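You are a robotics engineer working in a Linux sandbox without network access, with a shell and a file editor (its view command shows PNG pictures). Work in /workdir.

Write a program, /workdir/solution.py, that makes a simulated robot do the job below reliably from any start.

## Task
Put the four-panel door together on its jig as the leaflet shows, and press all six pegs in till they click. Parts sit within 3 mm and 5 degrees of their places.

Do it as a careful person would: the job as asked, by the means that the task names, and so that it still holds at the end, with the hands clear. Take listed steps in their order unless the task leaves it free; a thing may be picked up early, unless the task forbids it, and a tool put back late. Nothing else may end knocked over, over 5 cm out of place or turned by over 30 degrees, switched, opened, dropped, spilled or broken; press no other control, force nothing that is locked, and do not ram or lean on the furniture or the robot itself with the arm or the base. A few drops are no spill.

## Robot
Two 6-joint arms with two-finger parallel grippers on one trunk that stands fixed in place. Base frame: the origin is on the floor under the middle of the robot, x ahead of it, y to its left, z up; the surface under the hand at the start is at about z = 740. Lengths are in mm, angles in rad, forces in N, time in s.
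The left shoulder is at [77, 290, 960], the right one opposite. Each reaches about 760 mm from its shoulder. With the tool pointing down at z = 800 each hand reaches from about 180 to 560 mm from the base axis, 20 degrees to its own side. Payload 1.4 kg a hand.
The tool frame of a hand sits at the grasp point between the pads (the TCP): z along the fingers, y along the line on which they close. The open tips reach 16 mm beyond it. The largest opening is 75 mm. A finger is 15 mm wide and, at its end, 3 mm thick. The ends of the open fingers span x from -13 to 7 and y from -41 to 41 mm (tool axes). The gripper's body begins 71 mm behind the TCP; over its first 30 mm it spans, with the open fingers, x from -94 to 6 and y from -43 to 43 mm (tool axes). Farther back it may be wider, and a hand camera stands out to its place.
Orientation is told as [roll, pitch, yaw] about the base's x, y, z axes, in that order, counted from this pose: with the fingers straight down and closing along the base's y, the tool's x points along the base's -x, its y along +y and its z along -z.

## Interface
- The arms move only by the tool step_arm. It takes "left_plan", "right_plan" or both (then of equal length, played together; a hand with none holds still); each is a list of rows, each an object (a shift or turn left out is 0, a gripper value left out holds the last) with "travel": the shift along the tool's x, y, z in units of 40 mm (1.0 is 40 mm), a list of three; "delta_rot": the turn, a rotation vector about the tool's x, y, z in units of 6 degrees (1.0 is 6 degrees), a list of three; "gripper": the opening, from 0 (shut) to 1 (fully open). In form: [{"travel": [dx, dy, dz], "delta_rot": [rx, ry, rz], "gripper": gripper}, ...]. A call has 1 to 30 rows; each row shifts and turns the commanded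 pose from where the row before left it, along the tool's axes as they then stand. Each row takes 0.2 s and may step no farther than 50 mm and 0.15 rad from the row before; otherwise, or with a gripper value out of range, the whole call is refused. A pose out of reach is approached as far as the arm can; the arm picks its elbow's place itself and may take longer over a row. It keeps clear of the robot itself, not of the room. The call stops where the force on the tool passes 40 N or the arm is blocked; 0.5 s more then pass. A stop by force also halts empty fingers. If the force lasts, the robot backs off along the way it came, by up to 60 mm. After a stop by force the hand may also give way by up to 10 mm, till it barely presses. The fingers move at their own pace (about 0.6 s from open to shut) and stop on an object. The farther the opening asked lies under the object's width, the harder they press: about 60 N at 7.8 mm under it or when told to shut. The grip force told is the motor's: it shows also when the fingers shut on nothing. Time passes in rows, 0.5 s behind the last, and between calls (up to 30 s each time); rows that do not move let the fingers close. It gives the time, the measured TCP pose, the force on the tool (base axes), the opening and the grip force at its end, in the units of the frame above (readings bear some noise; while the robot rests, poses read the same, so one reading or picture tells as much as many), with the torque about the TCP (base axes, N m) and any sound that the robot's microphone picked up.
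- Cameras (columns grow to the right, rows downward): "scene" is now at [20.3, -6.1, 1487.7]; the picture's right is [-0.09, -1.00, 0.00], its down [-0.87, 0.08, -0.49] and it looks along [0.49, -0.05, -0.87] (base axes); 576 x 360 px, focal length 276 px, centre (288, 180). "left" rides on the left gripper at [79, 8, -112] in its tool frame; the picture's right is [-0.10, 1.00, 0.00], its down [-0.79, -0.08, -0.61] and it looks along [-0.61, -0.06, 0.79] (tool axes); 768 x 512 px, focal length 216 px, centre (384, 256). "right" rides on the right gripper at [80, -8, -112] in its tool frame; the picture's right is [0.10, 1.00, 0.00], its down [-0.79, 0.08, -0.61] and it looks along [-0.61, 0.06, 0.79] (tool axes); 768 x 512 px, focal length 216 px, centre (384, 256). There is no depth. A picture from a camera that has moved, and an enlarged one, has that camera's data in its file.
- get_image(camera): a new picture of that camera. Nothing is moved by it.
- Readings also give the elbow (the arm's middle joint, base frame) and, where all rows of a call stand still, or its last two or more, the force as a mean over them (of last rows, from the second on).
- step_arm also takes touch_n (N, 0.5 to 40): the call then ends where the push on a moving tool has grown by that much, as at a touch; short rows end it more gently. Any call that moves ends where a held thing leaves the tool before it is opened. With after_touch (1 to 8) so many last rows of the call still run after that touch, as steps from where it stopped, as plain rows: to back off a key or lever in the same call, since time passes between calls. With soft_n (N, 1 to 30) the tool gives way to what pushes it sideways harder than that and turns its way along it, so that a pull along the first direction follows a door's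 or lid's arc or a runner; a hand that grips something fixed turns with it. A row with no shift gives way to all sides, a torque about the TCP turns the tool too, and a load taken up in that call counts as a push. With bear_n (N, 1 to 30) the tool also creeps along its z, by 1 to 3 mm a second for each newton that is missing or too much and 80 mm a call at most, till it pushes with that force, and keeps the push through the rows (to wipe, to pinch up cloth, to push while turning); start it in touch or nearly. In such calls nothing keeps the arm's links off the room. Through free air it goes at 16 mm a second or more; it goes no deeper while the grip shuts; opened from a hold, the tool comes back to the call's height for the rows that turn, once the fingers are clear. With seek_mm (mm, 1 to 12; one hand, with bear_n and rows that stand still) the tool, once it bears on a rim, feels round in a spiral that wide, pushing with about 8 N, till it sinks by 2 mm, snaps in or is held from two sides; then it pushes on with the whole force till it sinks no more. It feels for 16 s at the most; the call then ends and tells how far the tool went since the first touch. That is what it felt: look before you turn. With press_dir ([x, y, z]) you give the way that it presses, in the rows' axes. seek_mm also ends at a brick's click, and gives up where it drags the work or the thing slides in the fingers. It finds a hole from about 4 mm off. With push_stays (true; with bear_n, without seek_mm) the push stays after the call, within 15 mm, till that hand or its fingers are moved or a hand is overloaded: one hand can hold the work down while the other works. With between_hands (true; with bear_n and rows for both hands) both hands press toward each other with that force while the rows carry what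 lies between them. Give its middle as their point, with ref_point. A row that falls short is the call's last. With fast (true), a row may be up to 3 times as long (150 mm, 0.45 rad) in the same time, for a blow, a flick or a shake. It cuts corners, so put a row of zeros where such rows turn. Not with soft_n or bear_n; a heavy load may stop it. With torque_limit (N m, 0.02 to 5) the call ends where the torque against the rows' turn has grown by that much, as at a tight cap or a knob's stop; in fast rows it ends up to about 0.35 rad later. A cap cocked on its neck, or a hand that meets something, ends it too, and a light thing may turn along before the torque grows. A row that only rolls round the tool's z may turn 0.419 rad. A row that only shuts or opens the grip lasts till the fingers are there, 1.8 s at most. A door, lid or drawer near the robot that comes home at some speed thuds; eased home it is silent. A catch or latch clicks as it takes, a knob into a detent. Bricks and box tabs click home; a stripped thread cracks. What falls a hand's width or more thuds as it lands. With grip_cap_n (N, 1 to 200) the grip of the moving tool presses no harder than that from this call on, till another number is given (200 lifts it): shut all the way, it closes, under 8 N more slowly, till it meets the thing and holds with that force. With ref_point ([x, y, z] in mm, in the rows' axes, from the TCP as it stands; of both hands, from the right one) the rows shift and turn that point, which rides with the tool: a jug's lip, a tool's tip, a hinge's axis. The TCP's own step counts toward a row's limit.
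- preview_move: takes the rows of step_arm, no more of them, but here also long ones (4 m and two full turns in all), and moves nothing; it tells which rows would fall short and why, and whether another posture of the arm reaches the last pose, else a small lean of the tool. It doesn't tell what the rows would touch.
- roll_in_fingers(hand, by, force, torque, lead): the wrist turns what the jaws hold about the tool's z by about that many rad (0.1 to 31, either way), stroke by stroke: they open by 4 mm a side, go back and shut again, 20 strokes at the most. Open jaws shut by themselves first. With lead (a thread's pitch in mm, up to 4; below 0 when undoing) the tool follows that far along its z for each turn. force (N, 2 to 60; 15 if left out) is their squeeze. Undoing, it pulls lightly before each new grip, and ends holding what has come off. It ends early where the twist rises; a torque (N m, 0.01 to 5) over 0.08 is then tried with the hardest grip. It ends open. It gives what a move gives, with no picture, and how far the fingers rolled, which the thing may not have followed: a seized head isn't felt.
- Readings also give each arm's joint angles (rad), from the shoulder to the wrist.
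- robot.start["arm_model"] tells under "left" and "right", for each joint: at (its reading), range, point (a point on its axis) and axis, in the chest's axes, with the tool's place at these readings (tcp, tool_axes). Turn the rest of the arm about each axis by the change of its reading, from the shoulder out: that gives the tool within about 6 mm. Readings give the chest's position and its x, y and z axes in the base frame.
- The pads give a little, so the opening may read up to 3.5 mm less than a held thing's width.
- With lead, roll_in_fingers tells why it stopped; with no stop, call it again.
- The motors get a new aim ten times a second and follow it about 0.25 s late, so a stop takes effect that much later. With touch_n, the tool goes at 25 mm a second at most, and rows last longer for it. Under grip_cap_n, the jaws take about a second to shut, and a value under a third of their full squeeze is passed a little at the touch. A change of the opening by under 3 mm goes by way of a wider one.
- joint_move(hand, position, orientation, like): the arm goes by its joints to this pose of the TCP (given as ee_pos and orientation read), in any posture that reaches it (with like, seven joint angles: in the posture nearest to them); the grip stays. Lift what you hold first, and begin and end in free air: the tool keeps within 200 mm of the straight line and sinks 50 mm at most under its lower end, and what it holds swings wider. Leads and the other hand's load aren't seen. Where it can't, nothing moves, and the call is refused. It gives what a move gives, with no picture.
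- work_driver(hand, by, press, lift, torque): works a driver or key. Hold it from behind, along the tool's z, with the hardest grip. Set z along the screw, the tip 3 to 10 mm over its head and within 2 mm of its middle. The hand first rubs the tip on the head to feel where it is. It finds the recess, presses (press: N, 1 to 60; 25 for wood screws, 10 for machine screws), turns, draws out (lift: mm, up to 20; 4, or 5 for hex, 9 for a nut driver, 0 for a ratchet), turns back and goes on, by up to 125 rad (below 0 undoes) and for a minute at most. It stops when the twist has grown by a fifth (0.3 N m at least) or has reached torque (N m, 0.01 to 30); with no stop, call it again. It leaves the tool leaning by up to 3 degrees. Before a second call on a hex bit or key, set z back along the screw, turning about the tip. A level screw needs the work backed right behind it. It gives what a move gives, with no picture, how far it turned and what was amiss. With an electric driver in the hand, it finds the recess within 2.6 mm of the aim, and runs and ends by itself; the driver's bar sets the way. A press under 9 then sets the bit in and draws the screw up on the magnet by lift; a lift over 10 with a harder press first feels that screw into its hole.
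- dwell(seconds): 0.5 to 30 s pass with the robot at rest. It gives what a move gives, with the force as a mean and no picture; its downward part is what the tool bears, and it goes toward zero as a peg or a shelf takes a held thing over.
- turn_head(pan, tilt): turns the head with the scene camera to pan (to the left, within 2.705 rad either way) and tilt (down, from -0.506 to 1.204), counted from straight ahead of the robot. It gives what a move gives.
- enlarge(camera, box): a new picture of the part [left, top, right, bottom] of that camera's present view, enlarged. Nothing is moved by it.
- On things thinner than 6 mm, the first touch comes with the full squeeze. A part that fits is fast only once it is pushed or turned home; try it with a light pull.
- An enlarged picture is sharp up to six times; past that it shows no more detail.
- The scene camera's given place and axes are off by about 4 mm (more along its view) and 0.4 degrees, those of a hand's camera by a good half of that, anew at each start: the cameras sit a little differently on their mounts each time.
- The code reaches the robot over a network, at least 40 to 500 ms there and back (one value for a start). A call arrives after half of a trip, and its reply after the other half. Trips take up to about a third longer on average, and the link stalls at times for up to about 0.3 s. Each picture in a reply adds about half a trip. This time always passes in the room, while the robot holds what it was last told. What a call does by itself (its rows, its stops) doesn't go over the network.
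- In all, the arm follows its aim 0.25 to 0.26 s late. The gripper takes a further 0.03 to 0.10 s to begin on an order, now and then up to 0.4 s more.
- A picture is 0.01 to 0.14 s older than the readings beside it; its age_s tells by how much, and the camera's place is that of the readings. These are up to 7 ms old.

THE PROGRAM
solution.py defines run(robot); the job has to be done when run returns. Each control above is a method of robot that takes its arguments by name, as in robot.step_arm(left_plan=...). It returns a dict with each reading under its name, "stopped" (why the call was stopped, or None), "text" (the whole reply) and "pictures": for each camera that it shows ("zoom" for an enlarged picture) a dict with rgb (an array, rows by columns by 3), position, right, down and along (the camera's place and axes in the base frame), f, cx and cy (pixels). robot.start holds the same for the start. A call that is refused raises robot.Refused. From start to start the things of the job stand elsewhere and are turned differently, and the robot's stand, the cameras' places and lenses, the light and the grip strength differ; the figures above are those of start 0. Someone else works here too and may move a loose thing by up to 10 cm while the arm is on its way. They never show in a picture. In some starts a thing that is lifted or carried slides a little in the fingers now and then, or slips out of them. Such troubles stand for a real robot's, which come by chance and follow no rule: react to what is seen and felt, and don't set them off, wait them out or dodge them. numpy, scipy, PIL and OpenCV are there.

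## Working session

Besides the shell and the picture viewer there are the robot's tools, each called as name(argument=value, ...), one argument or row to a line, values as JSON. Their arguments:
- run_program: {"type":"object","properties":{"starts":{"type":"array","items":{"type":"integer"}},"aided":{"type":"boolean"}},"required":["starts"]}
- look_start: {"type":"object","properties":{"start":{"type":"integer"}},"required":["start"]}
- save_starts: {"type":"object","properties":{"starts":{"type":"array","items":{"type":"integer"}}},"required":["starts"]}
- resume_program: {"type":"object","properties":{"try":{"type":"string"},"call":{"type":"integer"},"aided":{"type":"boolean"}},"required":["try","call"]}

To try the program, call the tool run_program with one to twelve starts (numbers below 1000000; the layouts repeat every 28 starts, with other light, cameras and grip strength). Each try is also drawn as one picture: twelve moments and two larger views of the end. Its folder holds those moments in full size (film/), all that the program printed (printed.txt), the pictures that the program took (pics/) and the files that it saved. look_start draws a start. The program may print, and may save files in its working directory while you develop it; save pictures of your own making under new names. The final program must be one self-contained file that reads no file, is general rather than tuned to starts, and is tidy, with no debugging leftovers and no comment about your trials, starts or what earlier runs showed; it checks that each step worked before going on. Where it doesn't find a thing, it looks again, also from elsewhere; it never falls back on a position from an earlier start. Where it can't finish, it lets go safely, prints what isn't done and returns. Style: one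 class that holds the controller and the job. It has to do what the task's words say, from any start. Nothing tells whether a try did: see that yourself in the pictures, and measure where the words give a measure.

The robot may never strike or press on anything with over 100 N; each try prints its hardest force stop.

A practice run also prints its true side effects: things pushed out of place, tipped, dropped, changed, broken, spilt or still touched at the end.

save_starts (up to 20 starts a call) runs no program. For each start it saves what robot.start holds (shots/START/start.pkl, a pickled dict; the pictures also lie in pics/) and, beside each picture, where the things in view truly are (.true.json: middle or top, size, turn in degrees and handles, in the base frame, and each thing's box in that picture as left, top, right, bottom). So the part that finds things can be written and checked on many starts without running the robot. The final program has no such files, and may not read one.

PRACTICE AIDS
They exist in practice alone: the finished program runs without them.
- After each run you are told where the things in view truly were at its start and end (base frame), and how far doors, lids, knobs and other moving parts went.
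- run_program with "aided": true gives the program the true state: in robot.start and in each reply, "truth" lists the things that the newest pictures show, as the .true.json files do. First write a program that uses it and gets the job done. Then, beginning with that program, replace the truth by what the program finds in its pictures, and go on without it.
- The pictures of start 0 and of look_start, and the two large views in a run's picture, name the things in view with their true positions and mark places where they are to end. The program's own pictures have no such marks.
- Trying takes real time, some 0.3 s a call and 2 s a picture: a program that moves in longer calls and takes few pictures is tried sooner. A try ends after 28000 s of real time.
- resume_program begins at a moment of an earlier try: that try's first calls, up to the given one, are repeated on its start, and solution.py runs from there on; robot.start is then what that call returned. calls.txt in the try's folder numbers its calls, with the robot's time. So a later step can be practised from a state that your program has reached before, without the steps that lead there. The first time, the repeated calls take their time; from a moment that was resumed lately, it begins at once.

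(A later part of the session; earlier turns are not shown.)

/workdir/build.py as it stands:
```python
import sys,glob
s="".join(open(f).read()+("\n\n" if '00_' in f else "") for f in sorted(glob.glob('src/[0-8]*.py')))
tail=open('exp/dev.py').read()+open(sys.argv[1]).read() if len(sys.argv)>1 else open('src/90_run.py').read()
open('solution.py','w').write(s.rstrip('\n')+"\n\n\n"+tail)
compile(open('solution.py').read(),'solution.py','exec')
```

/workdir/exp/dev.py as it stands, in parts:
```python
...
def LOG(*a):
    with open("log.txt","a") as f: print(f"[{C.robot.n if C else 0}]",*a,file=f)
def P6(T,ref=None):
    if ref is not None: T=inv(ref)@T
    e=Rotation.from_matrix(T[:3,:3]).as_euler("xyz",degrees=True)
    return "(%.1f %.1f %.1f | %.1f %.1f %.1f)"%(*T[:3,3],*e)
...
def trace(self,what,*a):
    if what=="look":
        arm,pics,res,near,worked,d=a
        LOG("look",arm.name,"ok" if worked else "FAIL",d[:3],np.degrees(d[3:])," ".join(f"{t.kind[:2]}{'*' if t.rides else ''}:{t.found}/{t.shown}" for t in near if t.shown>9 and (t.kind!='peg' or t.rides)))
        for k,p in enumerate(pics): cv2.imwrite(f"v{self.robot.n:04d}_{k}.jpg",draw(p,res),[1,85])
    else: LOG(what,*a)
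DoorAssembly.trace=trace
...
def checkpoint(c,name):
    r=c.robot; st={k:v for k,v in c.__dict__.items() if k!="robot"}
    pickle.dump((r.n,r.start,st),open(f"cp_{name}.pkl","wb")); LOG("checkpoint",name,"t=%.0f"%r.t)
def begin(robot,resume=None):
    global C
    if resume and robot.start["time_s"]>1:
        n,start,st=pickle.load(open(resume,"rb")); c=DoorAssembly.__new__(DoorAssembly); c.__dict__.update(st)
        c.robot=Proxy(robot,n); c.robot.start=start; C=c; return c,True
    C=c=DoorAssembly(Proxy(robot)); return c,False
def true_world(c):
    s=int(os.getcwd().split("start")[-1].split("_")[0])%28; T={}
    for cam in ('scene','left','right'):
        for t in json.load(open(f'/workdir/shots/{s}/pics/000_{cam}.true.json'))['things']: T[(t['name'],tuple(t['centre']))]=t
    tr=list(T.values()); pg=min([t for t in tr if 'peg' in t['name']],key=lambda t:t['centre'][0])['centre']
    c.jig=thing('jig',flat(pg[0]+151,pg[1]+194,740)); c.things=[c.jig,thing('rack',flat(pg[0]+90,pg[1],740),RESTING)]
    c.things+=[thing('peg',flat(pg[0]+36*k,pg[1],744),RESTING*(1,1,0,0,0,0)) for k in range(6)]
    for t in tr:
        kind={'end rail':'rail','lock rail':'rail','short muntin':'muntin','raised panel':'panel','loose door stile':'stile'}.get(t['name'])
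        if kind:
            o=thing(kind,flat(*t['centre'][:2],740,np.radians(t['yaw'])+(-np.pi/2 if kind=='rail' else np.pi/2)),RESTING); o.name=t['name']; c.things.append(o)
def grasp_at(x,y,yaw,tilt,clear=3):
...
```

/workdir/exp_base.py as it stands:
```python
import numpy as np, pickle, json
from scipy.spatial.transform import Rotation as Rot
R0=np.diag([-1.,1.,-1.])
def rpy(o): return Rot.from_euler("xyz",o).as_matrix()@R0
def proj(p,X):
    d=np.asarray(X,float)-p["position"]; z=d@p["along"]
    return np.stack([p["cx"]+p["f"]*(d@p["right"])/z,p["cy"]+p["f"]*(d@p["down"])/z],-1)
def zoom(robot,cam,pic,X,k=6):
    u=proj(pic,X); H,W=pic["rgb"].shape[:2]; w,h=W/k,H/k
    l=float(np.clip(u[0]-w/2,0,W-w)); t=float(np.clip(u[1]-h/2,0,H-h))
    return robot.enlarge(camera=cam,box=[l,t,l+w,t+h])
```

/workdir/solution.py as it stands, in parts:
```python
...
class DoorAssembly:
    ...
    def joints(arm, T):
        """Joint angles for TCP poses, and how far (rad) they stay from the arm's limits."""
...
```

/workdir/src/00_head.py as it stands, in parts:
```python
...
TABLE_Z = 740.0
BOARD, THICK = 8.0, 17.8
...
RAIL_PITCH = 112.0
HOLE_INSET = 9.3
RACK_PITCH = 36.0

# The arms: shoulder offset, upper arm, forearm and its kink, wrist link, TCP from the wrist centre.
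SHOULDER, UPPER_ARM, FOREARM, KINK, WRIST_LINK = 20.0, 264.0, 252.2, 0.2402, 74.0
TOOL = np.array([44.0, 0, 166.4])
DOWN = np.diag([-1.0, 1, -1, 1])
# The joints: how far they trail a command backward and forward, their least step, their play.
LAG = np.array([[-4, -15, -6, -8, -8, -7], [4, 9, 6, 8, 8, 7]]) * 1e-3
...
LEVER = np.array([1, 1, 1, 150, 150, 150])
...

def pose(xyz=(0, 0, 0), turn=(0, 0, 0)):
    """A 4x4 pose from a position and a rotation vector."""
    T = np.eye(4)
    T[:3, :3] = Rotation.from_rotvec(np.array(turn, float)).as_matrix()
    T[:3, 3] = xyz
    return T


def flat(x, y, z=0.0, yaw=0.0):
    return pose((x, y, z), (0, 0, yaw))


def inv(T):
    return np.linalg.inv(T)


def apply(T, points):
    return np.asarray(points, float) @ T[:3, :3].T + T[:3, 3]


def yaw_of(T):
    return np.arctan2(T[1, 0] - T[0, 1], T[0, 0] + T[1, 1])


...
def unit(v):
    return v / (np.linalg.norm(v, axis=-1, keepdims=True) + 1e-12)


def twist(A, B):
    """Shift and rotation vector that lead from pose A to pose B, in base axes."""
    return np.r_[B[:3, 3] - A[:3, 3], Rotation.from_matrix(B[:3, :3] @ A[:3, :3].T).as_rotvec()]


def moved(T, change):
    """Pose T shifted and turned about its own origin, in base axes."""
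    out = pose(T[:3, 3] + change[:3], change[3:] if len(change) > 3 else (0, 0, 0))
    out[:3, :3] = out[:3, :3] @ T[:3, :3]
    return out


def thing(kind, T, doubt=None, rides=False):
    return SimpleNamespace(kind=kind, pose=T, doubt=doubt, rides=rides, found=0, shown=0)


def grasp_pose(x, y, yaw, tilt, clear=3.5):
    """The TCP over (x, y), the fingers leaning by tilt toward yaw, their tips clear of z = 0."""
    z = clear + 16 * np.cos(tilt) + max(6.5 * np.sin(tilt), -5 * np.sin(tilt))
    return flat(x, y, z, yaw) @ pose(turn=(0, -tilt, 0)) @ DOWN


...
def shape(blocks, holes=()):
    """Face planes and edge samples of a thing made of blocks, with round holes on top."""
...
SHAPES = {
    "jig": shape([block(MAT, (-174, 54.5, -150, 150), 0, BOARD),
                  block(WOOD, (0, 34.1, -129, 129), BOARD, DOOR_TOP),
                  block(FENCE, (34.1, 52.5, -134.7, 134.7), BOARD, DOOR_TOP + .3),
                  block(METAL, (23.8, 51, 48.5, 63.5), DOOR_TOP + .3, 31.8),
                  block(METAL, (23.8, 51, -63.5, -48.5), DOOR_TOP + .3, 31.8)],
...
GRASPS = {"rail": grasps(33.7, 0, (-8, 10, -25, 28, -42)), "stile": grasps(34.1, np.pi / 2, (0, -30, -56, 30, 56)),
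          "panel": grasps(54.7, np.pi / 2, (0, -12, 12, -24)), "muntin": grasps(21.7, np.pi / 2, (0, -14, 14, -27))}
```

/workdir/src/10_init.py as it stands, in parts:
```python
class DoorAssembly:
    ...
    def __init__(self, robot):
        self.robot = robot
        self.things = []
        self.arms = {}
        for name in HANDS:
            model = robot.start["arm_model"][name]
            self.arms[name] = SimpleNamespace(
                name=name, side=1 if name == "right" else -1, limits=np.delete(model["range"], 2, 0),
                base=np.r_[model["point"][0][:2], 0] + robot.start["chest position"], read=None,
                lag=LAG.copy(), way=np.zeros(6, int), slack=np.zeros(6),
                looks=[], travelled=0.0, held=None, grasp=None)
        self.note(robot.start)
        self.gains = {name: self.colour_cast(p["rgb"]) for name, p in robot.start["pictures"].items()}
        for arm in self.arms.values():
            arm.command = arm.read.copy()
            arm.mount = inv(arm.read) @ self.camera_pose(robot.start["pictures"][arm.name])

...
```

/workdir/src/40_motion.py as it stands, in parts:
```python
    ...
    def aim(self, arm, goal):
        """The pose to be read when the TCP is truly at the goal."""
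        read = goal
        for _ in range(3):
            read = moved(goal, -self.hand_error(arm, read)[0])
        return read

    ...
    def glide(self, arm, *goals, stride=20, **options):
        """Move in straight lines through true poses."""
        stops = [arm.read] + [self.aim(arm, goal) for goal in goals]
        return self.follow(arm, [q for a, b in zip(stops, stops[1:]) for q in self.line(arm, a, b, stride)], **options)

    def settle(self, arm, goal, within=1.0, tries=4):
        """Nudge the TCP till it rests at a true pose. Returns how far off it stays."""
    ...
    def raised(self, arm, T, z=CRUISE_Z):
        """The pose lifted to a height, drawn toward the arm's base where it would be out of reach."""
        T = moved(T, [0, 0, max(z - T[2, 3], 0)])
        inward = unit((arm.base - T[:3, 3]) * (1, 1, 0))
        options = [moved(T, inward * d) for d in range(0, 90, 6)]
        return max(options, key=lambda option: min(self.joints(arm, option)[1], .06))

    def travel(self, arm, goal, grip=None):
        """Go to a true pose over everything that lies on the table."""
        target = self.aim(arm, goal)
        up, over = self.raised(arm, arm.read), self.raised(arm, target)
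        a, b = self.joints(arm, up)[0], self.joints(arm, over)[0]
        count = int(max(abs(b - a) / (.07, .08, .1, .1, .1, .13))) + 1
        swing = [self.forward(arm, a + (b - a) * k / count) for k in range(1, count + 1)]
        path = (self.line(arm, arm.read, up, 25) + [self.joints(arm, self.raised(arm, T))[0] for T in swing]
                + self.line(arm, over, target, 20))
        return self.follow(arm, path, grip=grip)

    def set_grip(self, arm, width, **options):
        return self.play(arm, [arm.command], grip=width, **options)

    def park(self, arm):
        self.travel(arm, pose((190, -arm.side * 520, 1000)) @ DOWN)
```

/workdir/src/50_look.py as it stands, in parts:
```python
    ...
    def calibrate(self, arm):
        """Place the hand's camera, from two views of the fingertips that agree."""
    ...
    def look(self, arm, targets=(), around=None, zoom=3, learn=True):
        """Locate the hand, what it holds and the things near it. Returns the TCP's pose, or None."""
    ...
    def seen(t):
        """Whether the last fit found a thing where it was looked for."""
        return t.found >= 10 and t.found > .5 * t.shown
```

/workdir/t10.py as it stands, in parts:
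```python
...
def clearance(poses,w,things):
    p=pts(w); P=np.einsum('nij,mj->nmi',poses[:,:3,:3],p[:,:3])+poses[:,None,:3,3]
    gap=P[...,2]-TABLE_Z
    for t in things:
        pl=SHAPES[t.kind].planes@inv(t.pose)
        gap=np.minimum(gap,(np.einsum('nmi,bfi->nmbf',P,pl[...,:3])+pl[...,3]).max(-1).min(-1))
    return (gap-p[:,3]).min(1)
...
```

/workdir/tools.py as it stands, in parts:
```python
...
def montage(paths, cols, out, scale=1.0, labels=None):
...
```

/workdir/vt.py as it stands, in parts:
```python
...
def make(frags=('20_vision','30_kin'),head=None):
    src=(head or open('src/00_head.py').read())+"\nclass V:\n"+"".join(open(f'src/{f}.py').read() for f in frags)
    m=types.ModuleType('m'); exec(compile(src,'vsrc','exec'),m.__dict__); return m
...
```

View /workdir/tmp/m.png

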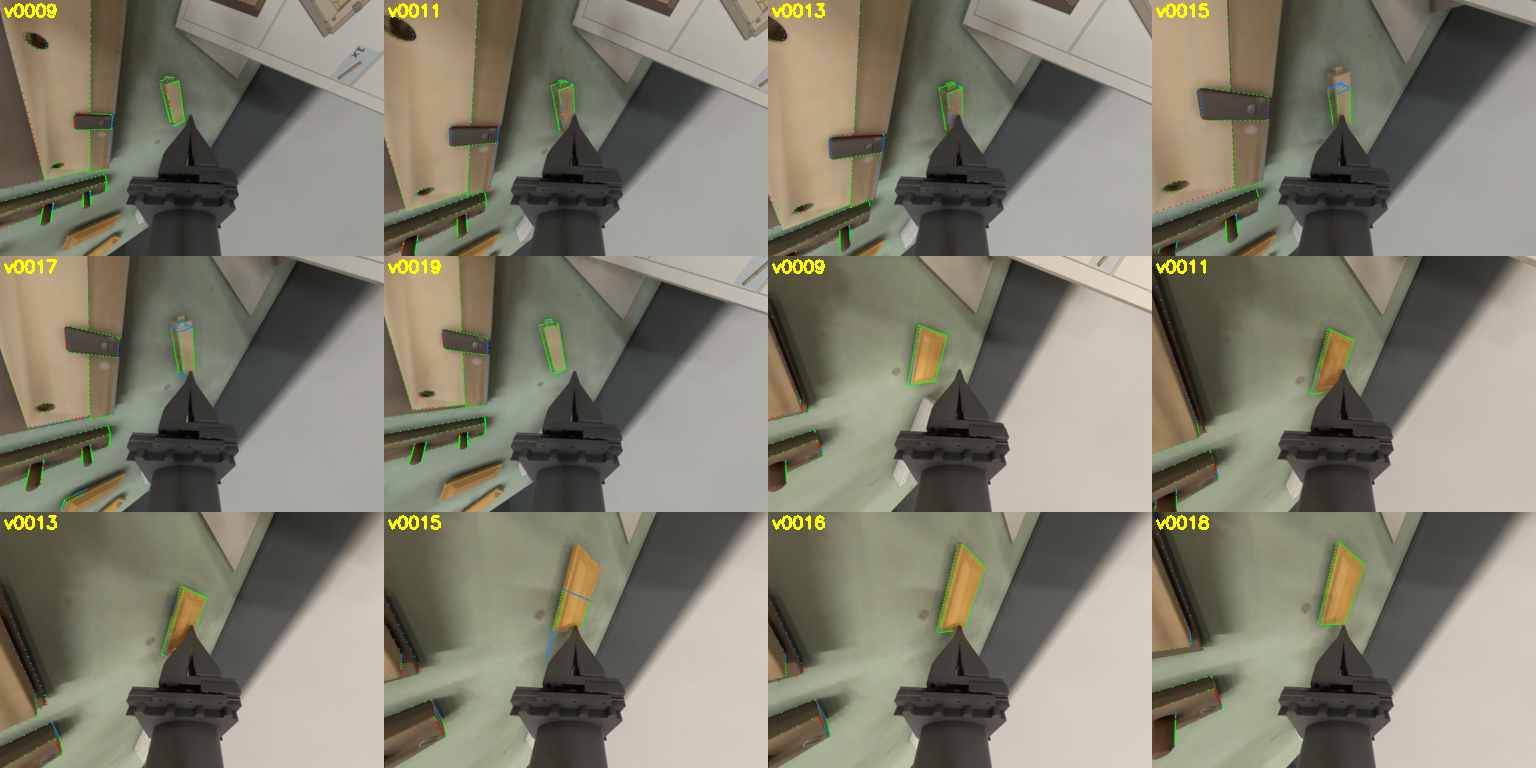

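```bash
cd /workdir
python3 - <<'E'
s=open('src/00_head.py').read()
s=s.replace('''RACK_PITCH = 36.0
''','''RACK_PITCH = 36.0
RAIL_END, TENON_SIDE, TONGUE_SIDE = 76.7, 10.9, 44.2
# The parts in the leaflet's order, with the places of their middles on the jig.
SLOTS = ([("rail", -55.7, y) for y in (0, RAIL_PITCH, -RAIL_PITCH)]
         + [(kind, x, y) for kind, x in (("panel", -22.7), ("muntin", -55.7), ("panel", -88.7)) for y in (56, -56)]
         + [("stile", -127.7, 0)])
''')
s=s.replace('''def pose(xyz''','''class Setback(Exception):
    """A step didn't work out and has to be planned anew."""


def pose(xyz''',1)
s=s.replace("found=0, shown=0)","found=0, shown=0,\n                           groove=0, placed=False)")
s+='''
# Points of a finger (y from its pad) and of the hand's body, in tool axes.
FINGER = np.array([(6.5, 3.5, 13), (-5, 3.5, 13), (6.5, 0, 13), (-5, 0, 13), (6.5, 5, 0), (-18, 5, 0), (-18, 0, 0),
                   (6.5, 10, -20), (-35, 10, -20)])
BODY = np.array([(x, side * y, z) for side in (-1, 0, 1)
                 for x, y, z in ((98, 28, -97), (113, 28, -117), (60, 28, -85), (-94, 43, -71), (6, 43, -71))])
'''
open('src/00_head.py','w').write(s)
E
cat > src/60_plan.py <<'E'

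    # ---------------------------------------------------------------- planning

    def room(self, arm, poses):
        """How far the joints stay from their limits at true TCP poses."""
        return self.joints(arm, poses @ inv(self.tool(arm)) @ arm.read)[1]

    def gaps(self, points, ignore=None):
        """Distance of points from the things on the table."""
        gap = np.full(points.shape[:-1], 60.0)
        for t in self.things:
            form = SHAPES[t.kind]
            near = (abs(points - t.pose[:3, 3]) < np.linalg.norm(form.corners, axis=1).max() + 60).all(-1)
            if t is not ignore and near.any():
                planes = form.planes @ inv(t.pose)
                depth = np.einsum("ni,bfi->nbf", points[near], planes[..., :3]) + planes[..., 3]
                gap[near] = np.minimum(gap[near], depth.max(-1).min(-1))
        return gap

    def clearance(self, poses, opening, ignore=None):
        """The least room round the hand at each of the poses."""
        jaw = FINGER + (0, opening / 2, 0)
        points = np.einsum("nij,mj->nmi", poses[:, :3, :3], np.vstack([jaw, jaw * (1, -1, 1), BODY])) + poses[:, None, :3, 3]
        gap = np.minimum(self.gaps(points, ignore), points[..., 2] - TABLE_Z)
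        gap[:, -len(BODY):] -= 8
        return gap.min(1)

    def grasp_costs(self, part, places, spare):
        """For each arm and grasp, the cost of holding the part at all these places; inf where it can't."""
        ways = GRASPS[part.kind]
        poses = np.array(places)[:, None] @ ways.poses
        room = np.array([self.room(arm, poses).min(0) for arm in self.arms.values()])
        gap, reached = np.zeros(len(ways.cost)), room.max(0) > .05
        if reached.any():
            gap[reached] = np.min([self.clearance(T[reached], ways.width + spare, part) for T in poses], 0)
        cost = ways.cost + .15 / np.clip(room, .01, .3) + 4 / np.clip(gap, 1, 6)
        return np.where((room > .05) & (gap > 2.5), cost, np.inf)

    def turns_for(self, part, y):
        """The turns, 0 or half round, in which a part may go into its place."""
        if part.kind == "stile":
            return [0]
        if part.kind == "rail":
            return [turn for turn, side in ((0, 1), (np.pi, -1)) if side * part.groove == -np.sign(y)]
        return [0, np.pi]

    def slot_costs(self, part, slot):
        """The cost of each arm and grasp for sliding a part in, by its turn."""
        kind, x, y = slot
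        span = {"rail": (-100, x), "stile": (-158, x - 12), "panel": (-171, -112), "muntin": (-150, -92)}[kind]
        return {turn: self.grasp_costs(part, [self.jig.pose @ flat(at, y, BOARD, turn) for at in span], 6)
                for turn in self.turns_for(part, y)}

    def free_spots(self, part):
        """Poses on the open table, before the robot, where a part can be passed on or gripped anew."""
        size = SHAPES[part.kind].corners[:, :2].max(0) + 30
        outline = np.array([(x, y, 10) for x in np.linspace(-1, 1, 9) for y in np.linspace(-1, 1, 15)]) * (*size, 1)
        spots = [flat(x, y, TABLE_Z, yaw) for x in range(260, 561, 50) for y in range(-400, 401, 50)
                 for yaw in np.arange(-np.pi, np.pi, np.pi / 6)]
        points = np.array([apply(T, outline) for T in spots])
        return [T for T, gap in zip(spots, self.gaps(points, part).min(1)) if gap > 2]

    def route(self, part, slot):
        """The cheapest way of a part to its place: (cost, arm, grasp, spot to put it down first, turn)."""
        arms, ways = list(self.arms.values()), GRASPS[part.kind].poses
        here, there = self.grasp_costs(part, [part.pose], 20), self.slot_costs(part, slot)
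        routes = [(here + cost, None, turn) for turn, cost in there.items()]
        if there and np.isfinite(here.min()) and min(r[0].min() for r in routes) > 7:
            onward = np.min(list(there.values()), 0)
            spots = np.array(self.free_spots(part))
            reach = np.array([self.room(arm, spots[:, None] @ ways) for arm in arms]).swapaxes(0, 1)
            reach = np.where(reach > .05, .15 / np.clip(reach, .01, .3), np.inf)
            rough = (here + reach).min((1, 2)) + (onward + reach).min((1, 2))
            for spot in spots[np.argsort(rough + np.hypot(spots[:, 0, 3] - 350, spots[:, 1, 3]) / 400)[:20]]:
                cost = self.grasp_costs(part, [spot], 20)
                routes.append((here + cost + (cost + onward).min() + 2, spot, 0))
        cost, spot, turn = min(routes, key=lambda r: r[0].min(), default=(here + np.inf, None, 0))
        arm, way = np.unravel_index(cost.argmin(), cost.shape)
        return SimpleNamespace(part=part, cost=cost.min(), arm=arms[arm], grasp=ways[way], spot=spot, turn=turn)
E
cat > src/70_handle.py <<'E'

    # ---------------------------------------------------------------- handling parts

    def use(self, arm):
        """Clear the way for an arm."""
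        for other in self.arms.values():
            if other is not arm and not other.parked:
                self.park(other)
        arm.parked = False

    def sight(self, arm, part, **options):
        """Look at a part that has to be in view."""
        tool = self.look(arm, [part], **options)
        if tool is None or not self.seen(part):
            raise Setback("the %s isn't where it was" % part.kind)
        return tool

    def pick(self, arm, part, grasp):
        """Grip a part and measure how it sits in the fingers."""
        width, planned = GRASPS[part.kind].width, part.pose
        self.use(arm)
        self.travel(arm, self.above(arm, part.pose @ grasp, 65), grip=width + 20)
        self.sight(arm, part)
        self.glide(arm, self.above(arm, part.pose @ grasp, 22))
        self.sight(arm, part)
        if np.linalg.norm(twist(planned, part.pose) * LEVER) > 14:
            raise Setback("the %s lies differently" % part.kind)
        self.glide(arm, part.pose @ grasp, stride=10)
        self.settle(arm, part.pose @ grasp, 1.5, 3)
        self.set_grip(arm, 0, grip_cap_n=20)
        tool = self.look(arm, [part])
        if tool is None or not -4.5 < arm.width - width < 2.5:
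            raise Setback("the fingers missed the %s" % part.kind)
        arm.held, part.rides, arm.grasp = part, True, inv(tool) @ part.pose

    def let_go(self, arm, level, spare):
        """Open the fingers from a part that rests at this height, and rise."""
        part, tool = arm.held, self.tool(arm)
        T = tool @ arm.grasp
        self.set_grip(arm, arm.width + spare)
        part.pose, part.rides, arm.held = flat(*T[:2, 3], level, yaw_of(T)), False, None
        self.glide(arm, self.above(arm, tool, 30), stride=10, free=False)

    def put_down(self, arm, spot):
        part = arm.held
        self.travel(arm, self.above(arm, spot @ inv(arm.grasp), 25))
        self.look(arm)
        self.glide(arm, moved(spot, [0, 0, -2]) @ inv(arm.grasp), stride=8, free=False)
        self.let_go(arm, spot[2, 3], 18)
        self.look(arm, [part])

    def bring(self, slot):
        """Pick up a part for a place on the jig, by way of the table if need be. Returns the arm that holds it."""
        for _ in range(4):
            loose = [t for t in self.things if t.kind == slot[0] and not t.placed]
            route = min((self.route(part, slot) for part in loose), key=lambda r: r.cost)
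            self.trace("route", slot, route.cost, route.arm.name, route.part.pose[:2, 3], route.grasp[:3, 3], route.grasp[:3, 2],
                       route.spot is not None and (route.spot[:2, 3], yaw_of(route.spot)))
            if not np.isfinite(route.cost):
                raise Setback("no %s is within reach" % slot[0])
            arm, part = route.arm, route.part
            self.pick(arm, part, route.grasp)
            if route.spot is None:
                arm.grasp = arm.grasp @ flat(0, 0, 0, route.turn)
                part.groove *= round(np.cos(route.turn))
                return arm
            self.put_down(arm, route.spot)
        raise Setback("the %s can't be gripped the right way" % slot[0])

    def held_at(self, arm, lead, x, y, yaw=0, z=-2):
        """The TCP's pose with the point lead ahead of the held part's middle at (x, y) on the jig; yaw in degrees."""
        return self.jig.pose @ flat(x, y, BOARD + z, np.radians(yaw)) @ flat(-lead, 0) @ inv(arm.grasp)

    def on_jig(self, part, point=(0, 0, 0)):
        return apply(inv(self.jig.pose) @ part.pose, point)

    def rails(self):
        """The rails on the jig, from right to left."""
        return sorted((t for t in self.things if t.kind == "rail" and t.placed), key=lambda t: self.on_jig(t)[1])

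    def enter_rail(self, arm, slot):
        """Put one corner of the tenon into the mortise, bring it to that side, then straighten and push."""
        part, (_, home, y) = arm.held, slot

        def goal(x, aside, yaw=0, z=-2):
            return self.held_at(arm, RAIL_END, x, y + aside, yaw, z)

        self.travel(arm, goal(-24, 3, 8, 28))
        self.look(arm)
        for _ in range(4):
            self.glide(arm, goal(-22, 3, 8, 7))
            self.look(arm)
            self.glide(arm, goal(-17, 3, 8, -5), stride=5, free=False)
            self.glide(arm, goal(8, 3, 8), stride=4, free=False)
            self.glide(arm, goal(8, -6, 8), goal(12, -5, 2), goal(18, -3), goal(27, 0), stride=3, free=False)
            self.look(arm, learn=False)
            self.trace("rail", part)
            if self.on_jig(part)[0] > home - 2:
                self.glide(arm, goal(22, 0, -np.sign(y), -1), stride=3, free=False)
                self.let_go(arm, TABLE_Z + BOARD, 12)
                return
            self.glide(arm, goal(-15, 0, 0, 0), stride=6, free=False)
        raise Setback("the rail's tenon doesn't go in")

    def enter_between_rails(self, arm, slot):
        """Lead a panel or muntin in between the rails' tenons, outer corner first, and on into the grooves."""
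        part, side = arm.held, int(np.sign(slot[2]))
        lead, rails = 27.3 if part.kind == "panel" else 4.6, self.rails()

        def goal(x, y, yaw=0, z=-2):
            return self.held_at(arm, lead, x, y, -side * yaw, z)

        self.travel(arm, goal(-146, slot[2], 6, 28))
        self.look(arm, rails)
        for _ in range(4):
            self.glide(arm, goal(-145, slot[2], 6, 7))
            self.look(arm, rails)
            inner, outer = self.on_jig(rails[1], (-RAIL_END, 0, 0)), self.on_jig(rails[1 + side], (-RAIL_END, 0, 0))
            play = side * (outer[1] - inner[1]) - 2 * (TENON_SIDE + TONGUE_SIDE)
            first = outer[1] - side * (TENON_SIDE + TONGUE_SIDE + max(3, play / 2))
            middle = inner[1] + side * (TENON_SIDE + TONGUE_SIDE + max(2, play / 2))
            x = max(inner[0], outer[0])
            self.trace("play", inner, outer, play)
            self.glide(arm, goal(x - 11, first, 6, -4), stride=5, free=False)
            self.glide(arm, goal(x + 1, first, 6), goal(x + 1, middle + side, 6), goal(x + 10, middle),
                       goal(-84, (2 * middle + slot[2]) / 3), stride=3, free=False)
            self.look(arm, rails, learn=False)
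            self.trace("entered", part, *rails)
            if self.on_jig(part, (lead, 0, 0))[0] > -98:
                self.let_go(arm, TABLE_Z + BOARD, 8)
                return
            self.glide(arm, goal(-143, middle, 0, 0), stride=6, free=False)
        raise Setback("the %s doesn't go in between the rails" % part.kind)

    def push(self, start, end, targets):
        """Move the shut fingertips over the board from start to end, both on the jig, and lift them again."""
        heading = np.arctan2(end[1] - start[1], end[0] - start[0])
        ways = [(arm, self.jig.pose, heading + turn, tilt) for arm in self.arms.values()
                for turn in (np.pi / 2, -np.pi / 2) for tilt in np.arange(-.3, .65, .1)]

        def tips(way, at, z=0):
            T = grasp_pose(0, 0, *way[2:], 4 + z)
            return self.jig.pose @ moved(T, np.r_[at - apply(T, (0, 0, 12))[:2], BOARD])

        def cost(way):
            room = self.room(way[0], np.array([tips(way, start), tips(way, end)])).min()
            gap = self.clearance(tips(way, start)[None], 0)[0]
            return .15 / np.clip(room, 1e-3, .3) + 4 / np.clip(gap, .1, 6) + 4 * (way[3] - .2) ** 2 + 2 * way[0].parked

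        way = min(ways, key=cost)
        arm = way[0]
        self.trace("push", arm.name, way[2:], cost(way))
        self.use(arm)
        self.travel(arm, tips(way, start, 22), grip=0)
        self.look(arm, targets)
        self.glide(arm, tips(way, start), stride=10)
        self.glide(arm, tips(way, end), stride=4, free=False)
        back = end + unit(start - end) * 12
        self.glide(arm, tips(way, back), tips(way, back, 35), stride=10, free=False)
        return arm

    def push_home(self, part, slot):
        """Push a panel or muntin along the rails till it sits."""
        rear = SHAPES[part.kind].corners[:, 0].max() + 3
        for extra in (4, 8, 14, 22):
            x, y, _ = self.on_jig(part)
            arm = self.push(np.array([x - rear - 8, y]), np.array([slot[1] - rear + extra, slot[2]]), [part] + self.rails())
            part.pose = self.jig.pose @ flat(*slot[1:], BOARD)
            self.look(arm, [part] + self.rails())
            self.trace("pushed", part, *self.rails())
            if self.seen(part) and self.on_jig(part)[0] > slot[1] - 1:
                return
        raise Setback("the %s doesn't go home" % part.kind)
E
python3 - <<'E'
import re
s=open('/workdir/src/10_init.py').read()
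s=s.replace("held=None, grasp=None)","held=None, grasp=None, parked=False)")
open('/workdir/src/10_init.py','w').write(s)
s=open('/workdir/src/40_motion.py').read()
s=s.replace('''    def travel(self, arm, goal, grip=None):
        """Go to a true pose over everything that lies on the table."""
        target = self.aim(arm, goal)
        up, over = self.raised(arm, arm.read), self.raised(arm, target)
''','''    def above(self, arm, goal, height):
        """A true pose within reach, so much higher than the goal."""
        read = self.aim(arm, goal)
        return moved(goal, self.raised(arm, read, read[2, 3] + height)[:3, 3] - read[:3, 3])

    def travel(self, arm, goal, grip=None):
        """Go to a true pose over everything that lies on the table."""
        target = self.aim(arm, goal)
        up, over = self.raised(arm, arm.read), self.raised(arm, target)
''')
s=s.replace('''        self.travel(arm, pose((190, -arm.side * 520, 1000)) @ DOWN)
''','''        self.travel(arm, pose((190, -arm.side * 520, 1000)) @ DOWN)
        arm.parked = True
''')
open('/workdir/src/40_motion.py','w').write(s)
s=open('/workdir/exp/dev.py').read()
s=s.replace("    else: LOG(what,*a)","    else: LOG(what,*[x.kind[:2]+P6(x.pose,self.jig.pose) if hasattr(x,'kind') else x for x in a])")
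s=s.replace("o.name=t['name']; c.things","o.name=t['name']; o.groove=int(o.name=='end rail'); c.things")
open('/workdir/exp/dev.py','w').write(s)
E
cat > exp/e10.py <<'E'
def run(robot):
    c,res=begin(robot,RESUME)
    if not res:
        true_world(c)
        for b in c.arms.values(): c.calibrate(b)
        for a in c.arms.values():
            c.use(a); c.travel(a,c.jig.pose@grasp_pose(-110,-90*a.side,0,.4,100)); c.look(a)
    for k,slot in enumerate(SLOTS[:9]):
        if k<sum(t.placed for t in c.things): continue
        LOG("=====",slot); t0=time.process_time()
        a=c.bring(slot); part=a.held
        if slot[0]=="rail":
            c.enter_rail(a,slot); c.look(a,[part]); c.trace("left",part)
        else:
            c.enter_between_rails(a,slot); c.push_home(part,slot)
        part.placed=True; LOG("cpu",time.process_time()-t0)
        checkpoint(c,str(k))
RESUME=None
E
python3 build.py exp/e10.py
```

```text
(no output)
```

run_program(
  starts=[6,12],
)

```text
start 6: the program crashed; ended at 269 s after 141 calls; force stops 0; side effects: none; picture: runs/020_start6/film.png
truly, at the start (base frame, mm): end rail middle [505.0, 265.0, 749.0], turned -89.0 degrees; lock rail middle [524.0, 438.0, 749.0], turned -134.0 degrees; end rail middle [476.0, 336.0, 749.0], turned 88.0 degrees; short muntin middle [311.0, -164.0, 749.0], turned 117.0 degrees; raised panel middle [384.0, -324.0, 749.0], turned -21.0 degrees; raised panel middle [501.0, -329.0, 749.0], turned -10.0 degrees; short muntin middle [505.0, -263.0, 749.0], turned -180.0 degrees; raised panel middle [436.0, -475.0, 749.0], turned 48.0 degrees; raised panel middle [562.0, -454.0, 749.0], turned -143.0 degrees; loose door stile middle [432.0, 208.0, 749.0], turned -180.0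 degrees; walnut peg middle [406.0, -194.0, 761.0], turned -90.0 degrees; walnut peg middle [442.0, -194.0, 761.0], turned -90.0 degrees; walnut peg middle [478.0, -194.0, 761.0], turned -90.0 degrees; walnut peg middle [514.0, -194.0, 761.0], turned -90.0 degrees; walnut peg middle [550.0, -194.0, 761.0], turned -90.0 degrees; walnut peg middle [586.0, -194.0, 761.0], turned -90.0 degrees
truly, at the end (base frame, mm): end rail middle [500.0, 115.0, 758.0], turned -92.0 degrees; lock rail middle [500.0, 1.0, 758.0], turned -91.0 degrees; end rail middle [500.0, -113.0, 758.0], turned 91.0 degrees; short muntin middle [251.0, -177.0, 749.0], turned 118.0 degrees; raised panel middle [534.0, 56.0, 758.0], turned 90.0 degrees; raised panel middle [534.0, -56.0, 758.0], turned 90.0 degrees; short muntin middle [505.0, -263.0, 749.0], turned -180.0 degrees; raised panel middle [436.0, -475.0, 749.0], turned 48.0 degrees; raised panel middle [562.0, -454.0, 749.0], turned -143.0 degrees; loose door stile middle [432.0, 208.0, 749.0], turned -180.0 degrees; walnut peg middle [406.0, -194.0, 761.0], turned -90.0 degrees; walnut peg middle [442.0, -194.0, 761.0], turned -90.0 degrees; walnut peg middle [478.0, -194.0, 761.0], turned -90.0 degrees; walnut peg middle [514.0, -194.0, 761.0], turned -90.0 degrees; walnut peg middle [550.0, -194.0, 761.0], turned -90.0 degrees; walnut peg middle [586.0, -194.0, 761.0], turned -90.0 degrees
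Traceback (most recent call last):
  File "solution.py", line 1077, in run
    a=c.bring(slot); part=a.held
  File "solution.py", line 886, in bring
    self.pick(arm, part, route.grasp)
    ~~~~~~~~~^^^^^^^^^^^^^^^^^^^^^^^^
  File "solution.py", line 849, in pick
    self.sight(arm, part)
    ~~~~~~~~~~^^^^^^^^^^^
  File "solution.py", line 839, in sight
    raise Setback("the %s isn't where it was" % part.kind)
<run_path>.Setback: the muntin isn't where it was

start 12: the program crashed; ended at 347 s after 200 calls; force stops 0; side effects: none; picture: runs/020_start12/film.png
truly, at the start (base frame, mm): end rail middle [492.0, 270.0, 749.0], turned -92.0 degrees; lock rail middle [502.0, 482.0, 749.0], turned 94.0 degrees; end rail middle [491.0, 355.0, 749.0], turned -90.0 degrees; short muntin middle [243.0, -201.0, 749.0], turned 41.0 degrees; raised panel middle [438.0, -296.0, 749.0], turned -59.0 degrees; raised panel middle [595.0, -308.0, 749.0], turned -145.0 degrees; short muntin middle [321.0, -362.0, 749.0], turned -145.0 degrees; raised panel middle [445.0, -398.0, 749.0], turned 5.0 degrees; raised panel middle [589.0, -473.0, 749.0], turned -27.0 degrees; loose door stile middle [496.0, 210.0, 749.0], turned 180.0 degrees; walnut peg middle [406.0, -194.0, 761.0], turned -90.0 degrees; walnut peg middle [442.0, -194.0, 761.0], turned -90.0 degrees; walnut peg middle [478.0, -194.0, 761.0], turned -90.0 degrees; walnut peg middle [514.0, -194.0, 761.0], turned -90.0 degrees; walnut peg middle [550.0, -194.0, 761.0], turned -90.0 degrees; walnut peg middle [586.0, -194.0, 761.0], turned -90.0 degrees
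truly, at the end (base frame, mm): end rail middle [499.0, 116.0, 758.0], turned -94.0 degrees; lock rail middle [500.0, 2.0, 758.0], turned 88.0 degrees; end rail middle [500.0, -113.0, 758.0], turned 91.0 degrees; short muntin middle [243.0, -201.0, 749.0], turned 41.0 degrees; raised panel middle [533.0, 57.0, 758.0], turned 90.0 degrees; raised panel middle [595.0, -308.0, 749.0], turned -145.0 degrees; short muntin middle [501.0, 58.0, 758.0], turned -90.0 degrees; raised panel middle [534.0, -55.0, 758.0], turned 90.0 degrees; raised panel middle [589.0, -473.0, 749.0], turned -27.0 degrees; loose door stile middle [496.0, 210.0, 749.0], turned 180.0 degrees; walnut peg middle [406.0, -194.0, 761.0], turned -90.0 degrees; walnut peg middle [442.0, -194.0, 761.0], turned -90.0 degrees; walnut peg middle [478.0, -194.0, 761.0], turned -90.0 degrees; walnut peg middle [514.0, -194.0, 761.0], turned -90.0 degrees; walnut peg middle [550.0, -194.0, 761.0], turned -90.0 degrees; walnut peg middle [586.0, -194.0, 761.0], turned -90.0 degrees
Traceback (most recent call last):
  File "solution.py", line 1077, in run
    a=c.bring(slot); part=a.held
  File "solution.py", line 886, in bring
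    self.pick(arm, part, route.grasp)
    ~~~~~~~~~^^^^^^^^^^^^^^^^^^^^^^^^
  File "solution.py", line 857, in pick
    raise Setback("the fingers missed the %s" % part.kind)
<run_path>.Setback: the fingers missed the muntin
```

```bash
cd /workdir && grep -v "look .* ok" runs/020_start12/log.txt | cut -c1-230; tail -6 runs/020_start12/log.txt; tail -3 runs/020_start6/log.txt
```

```text
[4] eyes 1 [[ 2.2  0.2 -1.5]
 [ 2.3  0.1 -1.5]]
[21] eyes 7 []
[27] ===== ('rail', -55.7, 0)
[27] route ('rail', -55.7, 0) 2.413333333333333 left [502. 482.] [-8.   0.  20.8] [ 0.4  0.  -0.9] False
[43] rail ra(-56.1 -0.3 8.6 | 0.4 0.1 -0.1)
[47] left ra(-55.7 -0.4 8.0 | 0.0 0.0 -0.2)
[47] cpu 2.6196910219999996
[47] checkpoint 0 t=80
[47] ===== ('rail', -55.7, 112.0)
[47] route ('rail', -55.7, 112.0) 2.333333333333333 left [492. 270.] [ 8.  -0.  20.7] [-0.3  0.  -1. ] False
[65] rail ra(-55.9 112.0 9.1 | 0.2 -0.0 0.0)
[69] left ra(-56.0 112.8 8.0 | 0.0 0.0 -1.0)
[69] cpu 2.311172840000001
[69] checkpoint 1 t=112
[69] ===== ('rail', -55.7, -112.0)
[69] route ('rail', -55.7, -112.0) 6.666666666666666 left [490.8 355.2] [ 8.  -0.  20.7] [-0.3  0.  -1. ] (array([310.,   0.]), np.float64(1.5707963267948948))
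[82] route ('rail', -55.7, -112.0) 2.333333333333333 right [310.4   3.3] [-8.   0.  20.7] [ 0.3  0.  -1. ] False
[99] rail ra(-56.1 -112.4 8.5 | -0.2 -0.0 0.4)
[103] left ra(-56.2 -112.9 8.0 | 0.0 0.0 0.9)
[103] cpu 6.859441571000001
[103] checkpoint 2 t=175
[103] ===== ('panel', -22.7, 56)
[103] route ('panel', -22.7, 56) 2.413333333333333 right [ 438.  -295.5] [ 0.   0.  20.8] [-0.  -0.4 -0.9] False
[118] play [-132.4   -0.8    8. ] [-132.5  114.5    8. ] 5.155137785340472
[121] entered pa(-115.1 60.0 9.2 | 0.0 0.0 0.6) ra(-56.2 -112.9 8.0 | 0.0 0.0 0.9) ra(-56.1 -0.3 8.0 | 0.0 0.0 -0.0) ra(-56.9 115.7 8.0 | 0.0 0.0 -2.7)
[123] push right (np.float64(1.5434776924386926), np.float64(0.6000000000000001)) 2.008494642437785
[129] pushed pa(-24.5 59.0 8.0 | 0.0 0.0 -1.8) ra(-56.2 -112.9 8.0 | 0.0 0.0 0.9) ra(-55.8 0.3 8.0 | 0.0 0.0 -0.1) ra(-57.0 116.4 8.0 | 0.0 0.0 -2.9)
[129] push right (np.float64(1.4037007027773936), np.float64(0.6000000000000001)) 1.877201227051521
[135] pushed pa(-24.0 58.9 8.0 | 0.0 0.0 -1.7) ra(-56.2 -112.9 8.0 | 0.0 0.0 0.9) ra(-55.9 0.1 8.0 | 0.0 0.0 -0.2) ra(-57.0 116.4 8.0 | 0.0 0.0 -3.0)
[135] push right (np.float64(1.4474227927928034), np.float64(0.6000000000000001)) 1.991759284088248
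[141] pushed pa(-18.5 58.4 8.0 | 0.0 0.0 -0.5) ra(-56.2 -112.9 8.0 | 0.0 0.0 0.9) ra(-55.8 0.2 8.0 | 0.0 0.0 -0.2) ra(-56.9 116.7 8.0 | 0.0 0.0 -2.8)
[141] cpu 7.214300309999999
[141] checkpoint 3 t=242
[141] ===== ('panel', -22.7, -56)
[141] route ('panel', -22.7, -56) 2.333333333333333 right [ 444.7 -398.7] [ 0.   0.  20.7] [-0.  -0.3 -1. ] False
[155] play [-131.9    1.     8. ] [-132.6 -113.9    8. ] 4.656179765975395
[159] entered pa(-116.7 -51.9 9.4 | 0.7 0.3 0.2) ra(-56.3 -112.8 8.0 | 0.0 0.0 0.9) ra(-56.7 3.3 8.0 | 0.0 0.0 -2.6) ra(-56.9 115.7 8.0 | 0.0 0.0 -3.3)
[161] push right (np.float64(1.5361956681012328), np.float64(0.3000000000000001)) 1.2133813331478804
[167] pushed pa(-22.2 -56.0 8.0 | 0.0 0.0 0.1) ra(-56.1 -113.0 8.0 | 0.0 0.0 0.6) ra(-56.5 3.5 8.0 | 0.0 0.0 -2.4) ra(-55.8 115.9 8.0 | 0.0 0.0 -2.2)
[167] cpu 5.313472481999998
[167] checkpoint 4 t=291
[167] ===== ('muntin', -55.7, 56)
[167] route ('muntin', -55.7, 56) 2.5793617913900295 right [ 320.9 -362.9] [ 0.   0.  20.8] [ 0.   0.4 -0.9] False
[178] play [-132.8    5.4    8. ] [-132.5  119.9    8. ] 4.32650343105135
[182] entered mu(-89.0 60.8 8.8 | 0.2 0.2 0.5) ra(-56.1 -113.0 8.0 | 0.0 0.0 0.6) ra(-56.5 2.9 8.0 | 0.0 0.0 -1.9) ra(-55.9 116.4 8.0 | 0.0 0.0 -2.6)
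[184] push right (np.float64(1.4682394000091061), np.float64(0.5)) 1.6510576658857756
[190] pushed mu(-54.8 59.4 8.0 | 0.0 0.0 -0.3) ra(-56.1 -113.0 8.0 | 0.0 0.0 0.6) ra(-56.6 2.9 8.0 | 0.0 0.0 -2.0) ra(-57.1 117.8 8.0 | 0.0 0.0 -3.8)
[190] cpu 4.377357285999999
[190] checkpoint 5 t=333
[190] ===== ('muntin', -55.7, -56)
[190] route ('muntin', -55.7, -56) 2.333333333333333 right [ 243. -201.] [ 0.   0.  20.7] [-0.  -0.3 -1. ] False
[190] checkpoint 5 t=333
[190] ===== ('muntin', -55.7, -56)
[190] route ('muntin', -55.7, -56) 2.333333333333333 right [ 243. -201.] [ 0.   0.  20.7] [-0.  -0.3 -1. ] False
[192] look right ok [-0.4 -1.2 -0.9] [-0.1 -0.2 -0.1] ji:24/25 ra:92/97 mu:70/98
[194] look right ok [ 0.1 -0.3 -0.6] [-0.1 -0.  -0. ] ji:25/26 ra:70/79 mu:72/99
[200] look right ok [-0.4  0.6 -0.2] [ 0.  -0.   0.2] ji:33/33 ra:97/105 ra:9/15 mu:51/80
[135] route ('muntin', -55.7, 56) 2.413333333333333 left [ 312.2 -164.3] [ 0.   0.  20.8] [ 0.   0.4 -0.9] False
[139] look left ok [-2.9  2.  -5.8] [ 0.7 -0.1 -0. ] ji:164/178 ra:111/111 ra:96/100 mu:93/99 pa:23/43 mu:81/83
[141] look left ok [-0.  -0.4  0.8] [-0.1 -0.1 -0. ] ji:130/149 ra:95/95 ra:84/99 mu:0/96 pa:19/37 mu:41/44
```

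```bash
cd /workdir && tail -3 runs/020_start12/calls.txt | cut -c1-300; python3 - <<'E'
from tools import *
f=['runs/020_start12/v%04d_0.jpg'%k for k in (118,121,129,141,190,200)]
f=[x for x in f if os.path.exists(x)]
montage(f,2,'tmp/m.png',1,[x[-11:-6] for x in f])
E
```

```text
198 343.9 s step_arm
199 346.9 s step_arm
200 347.0 s get_image
```

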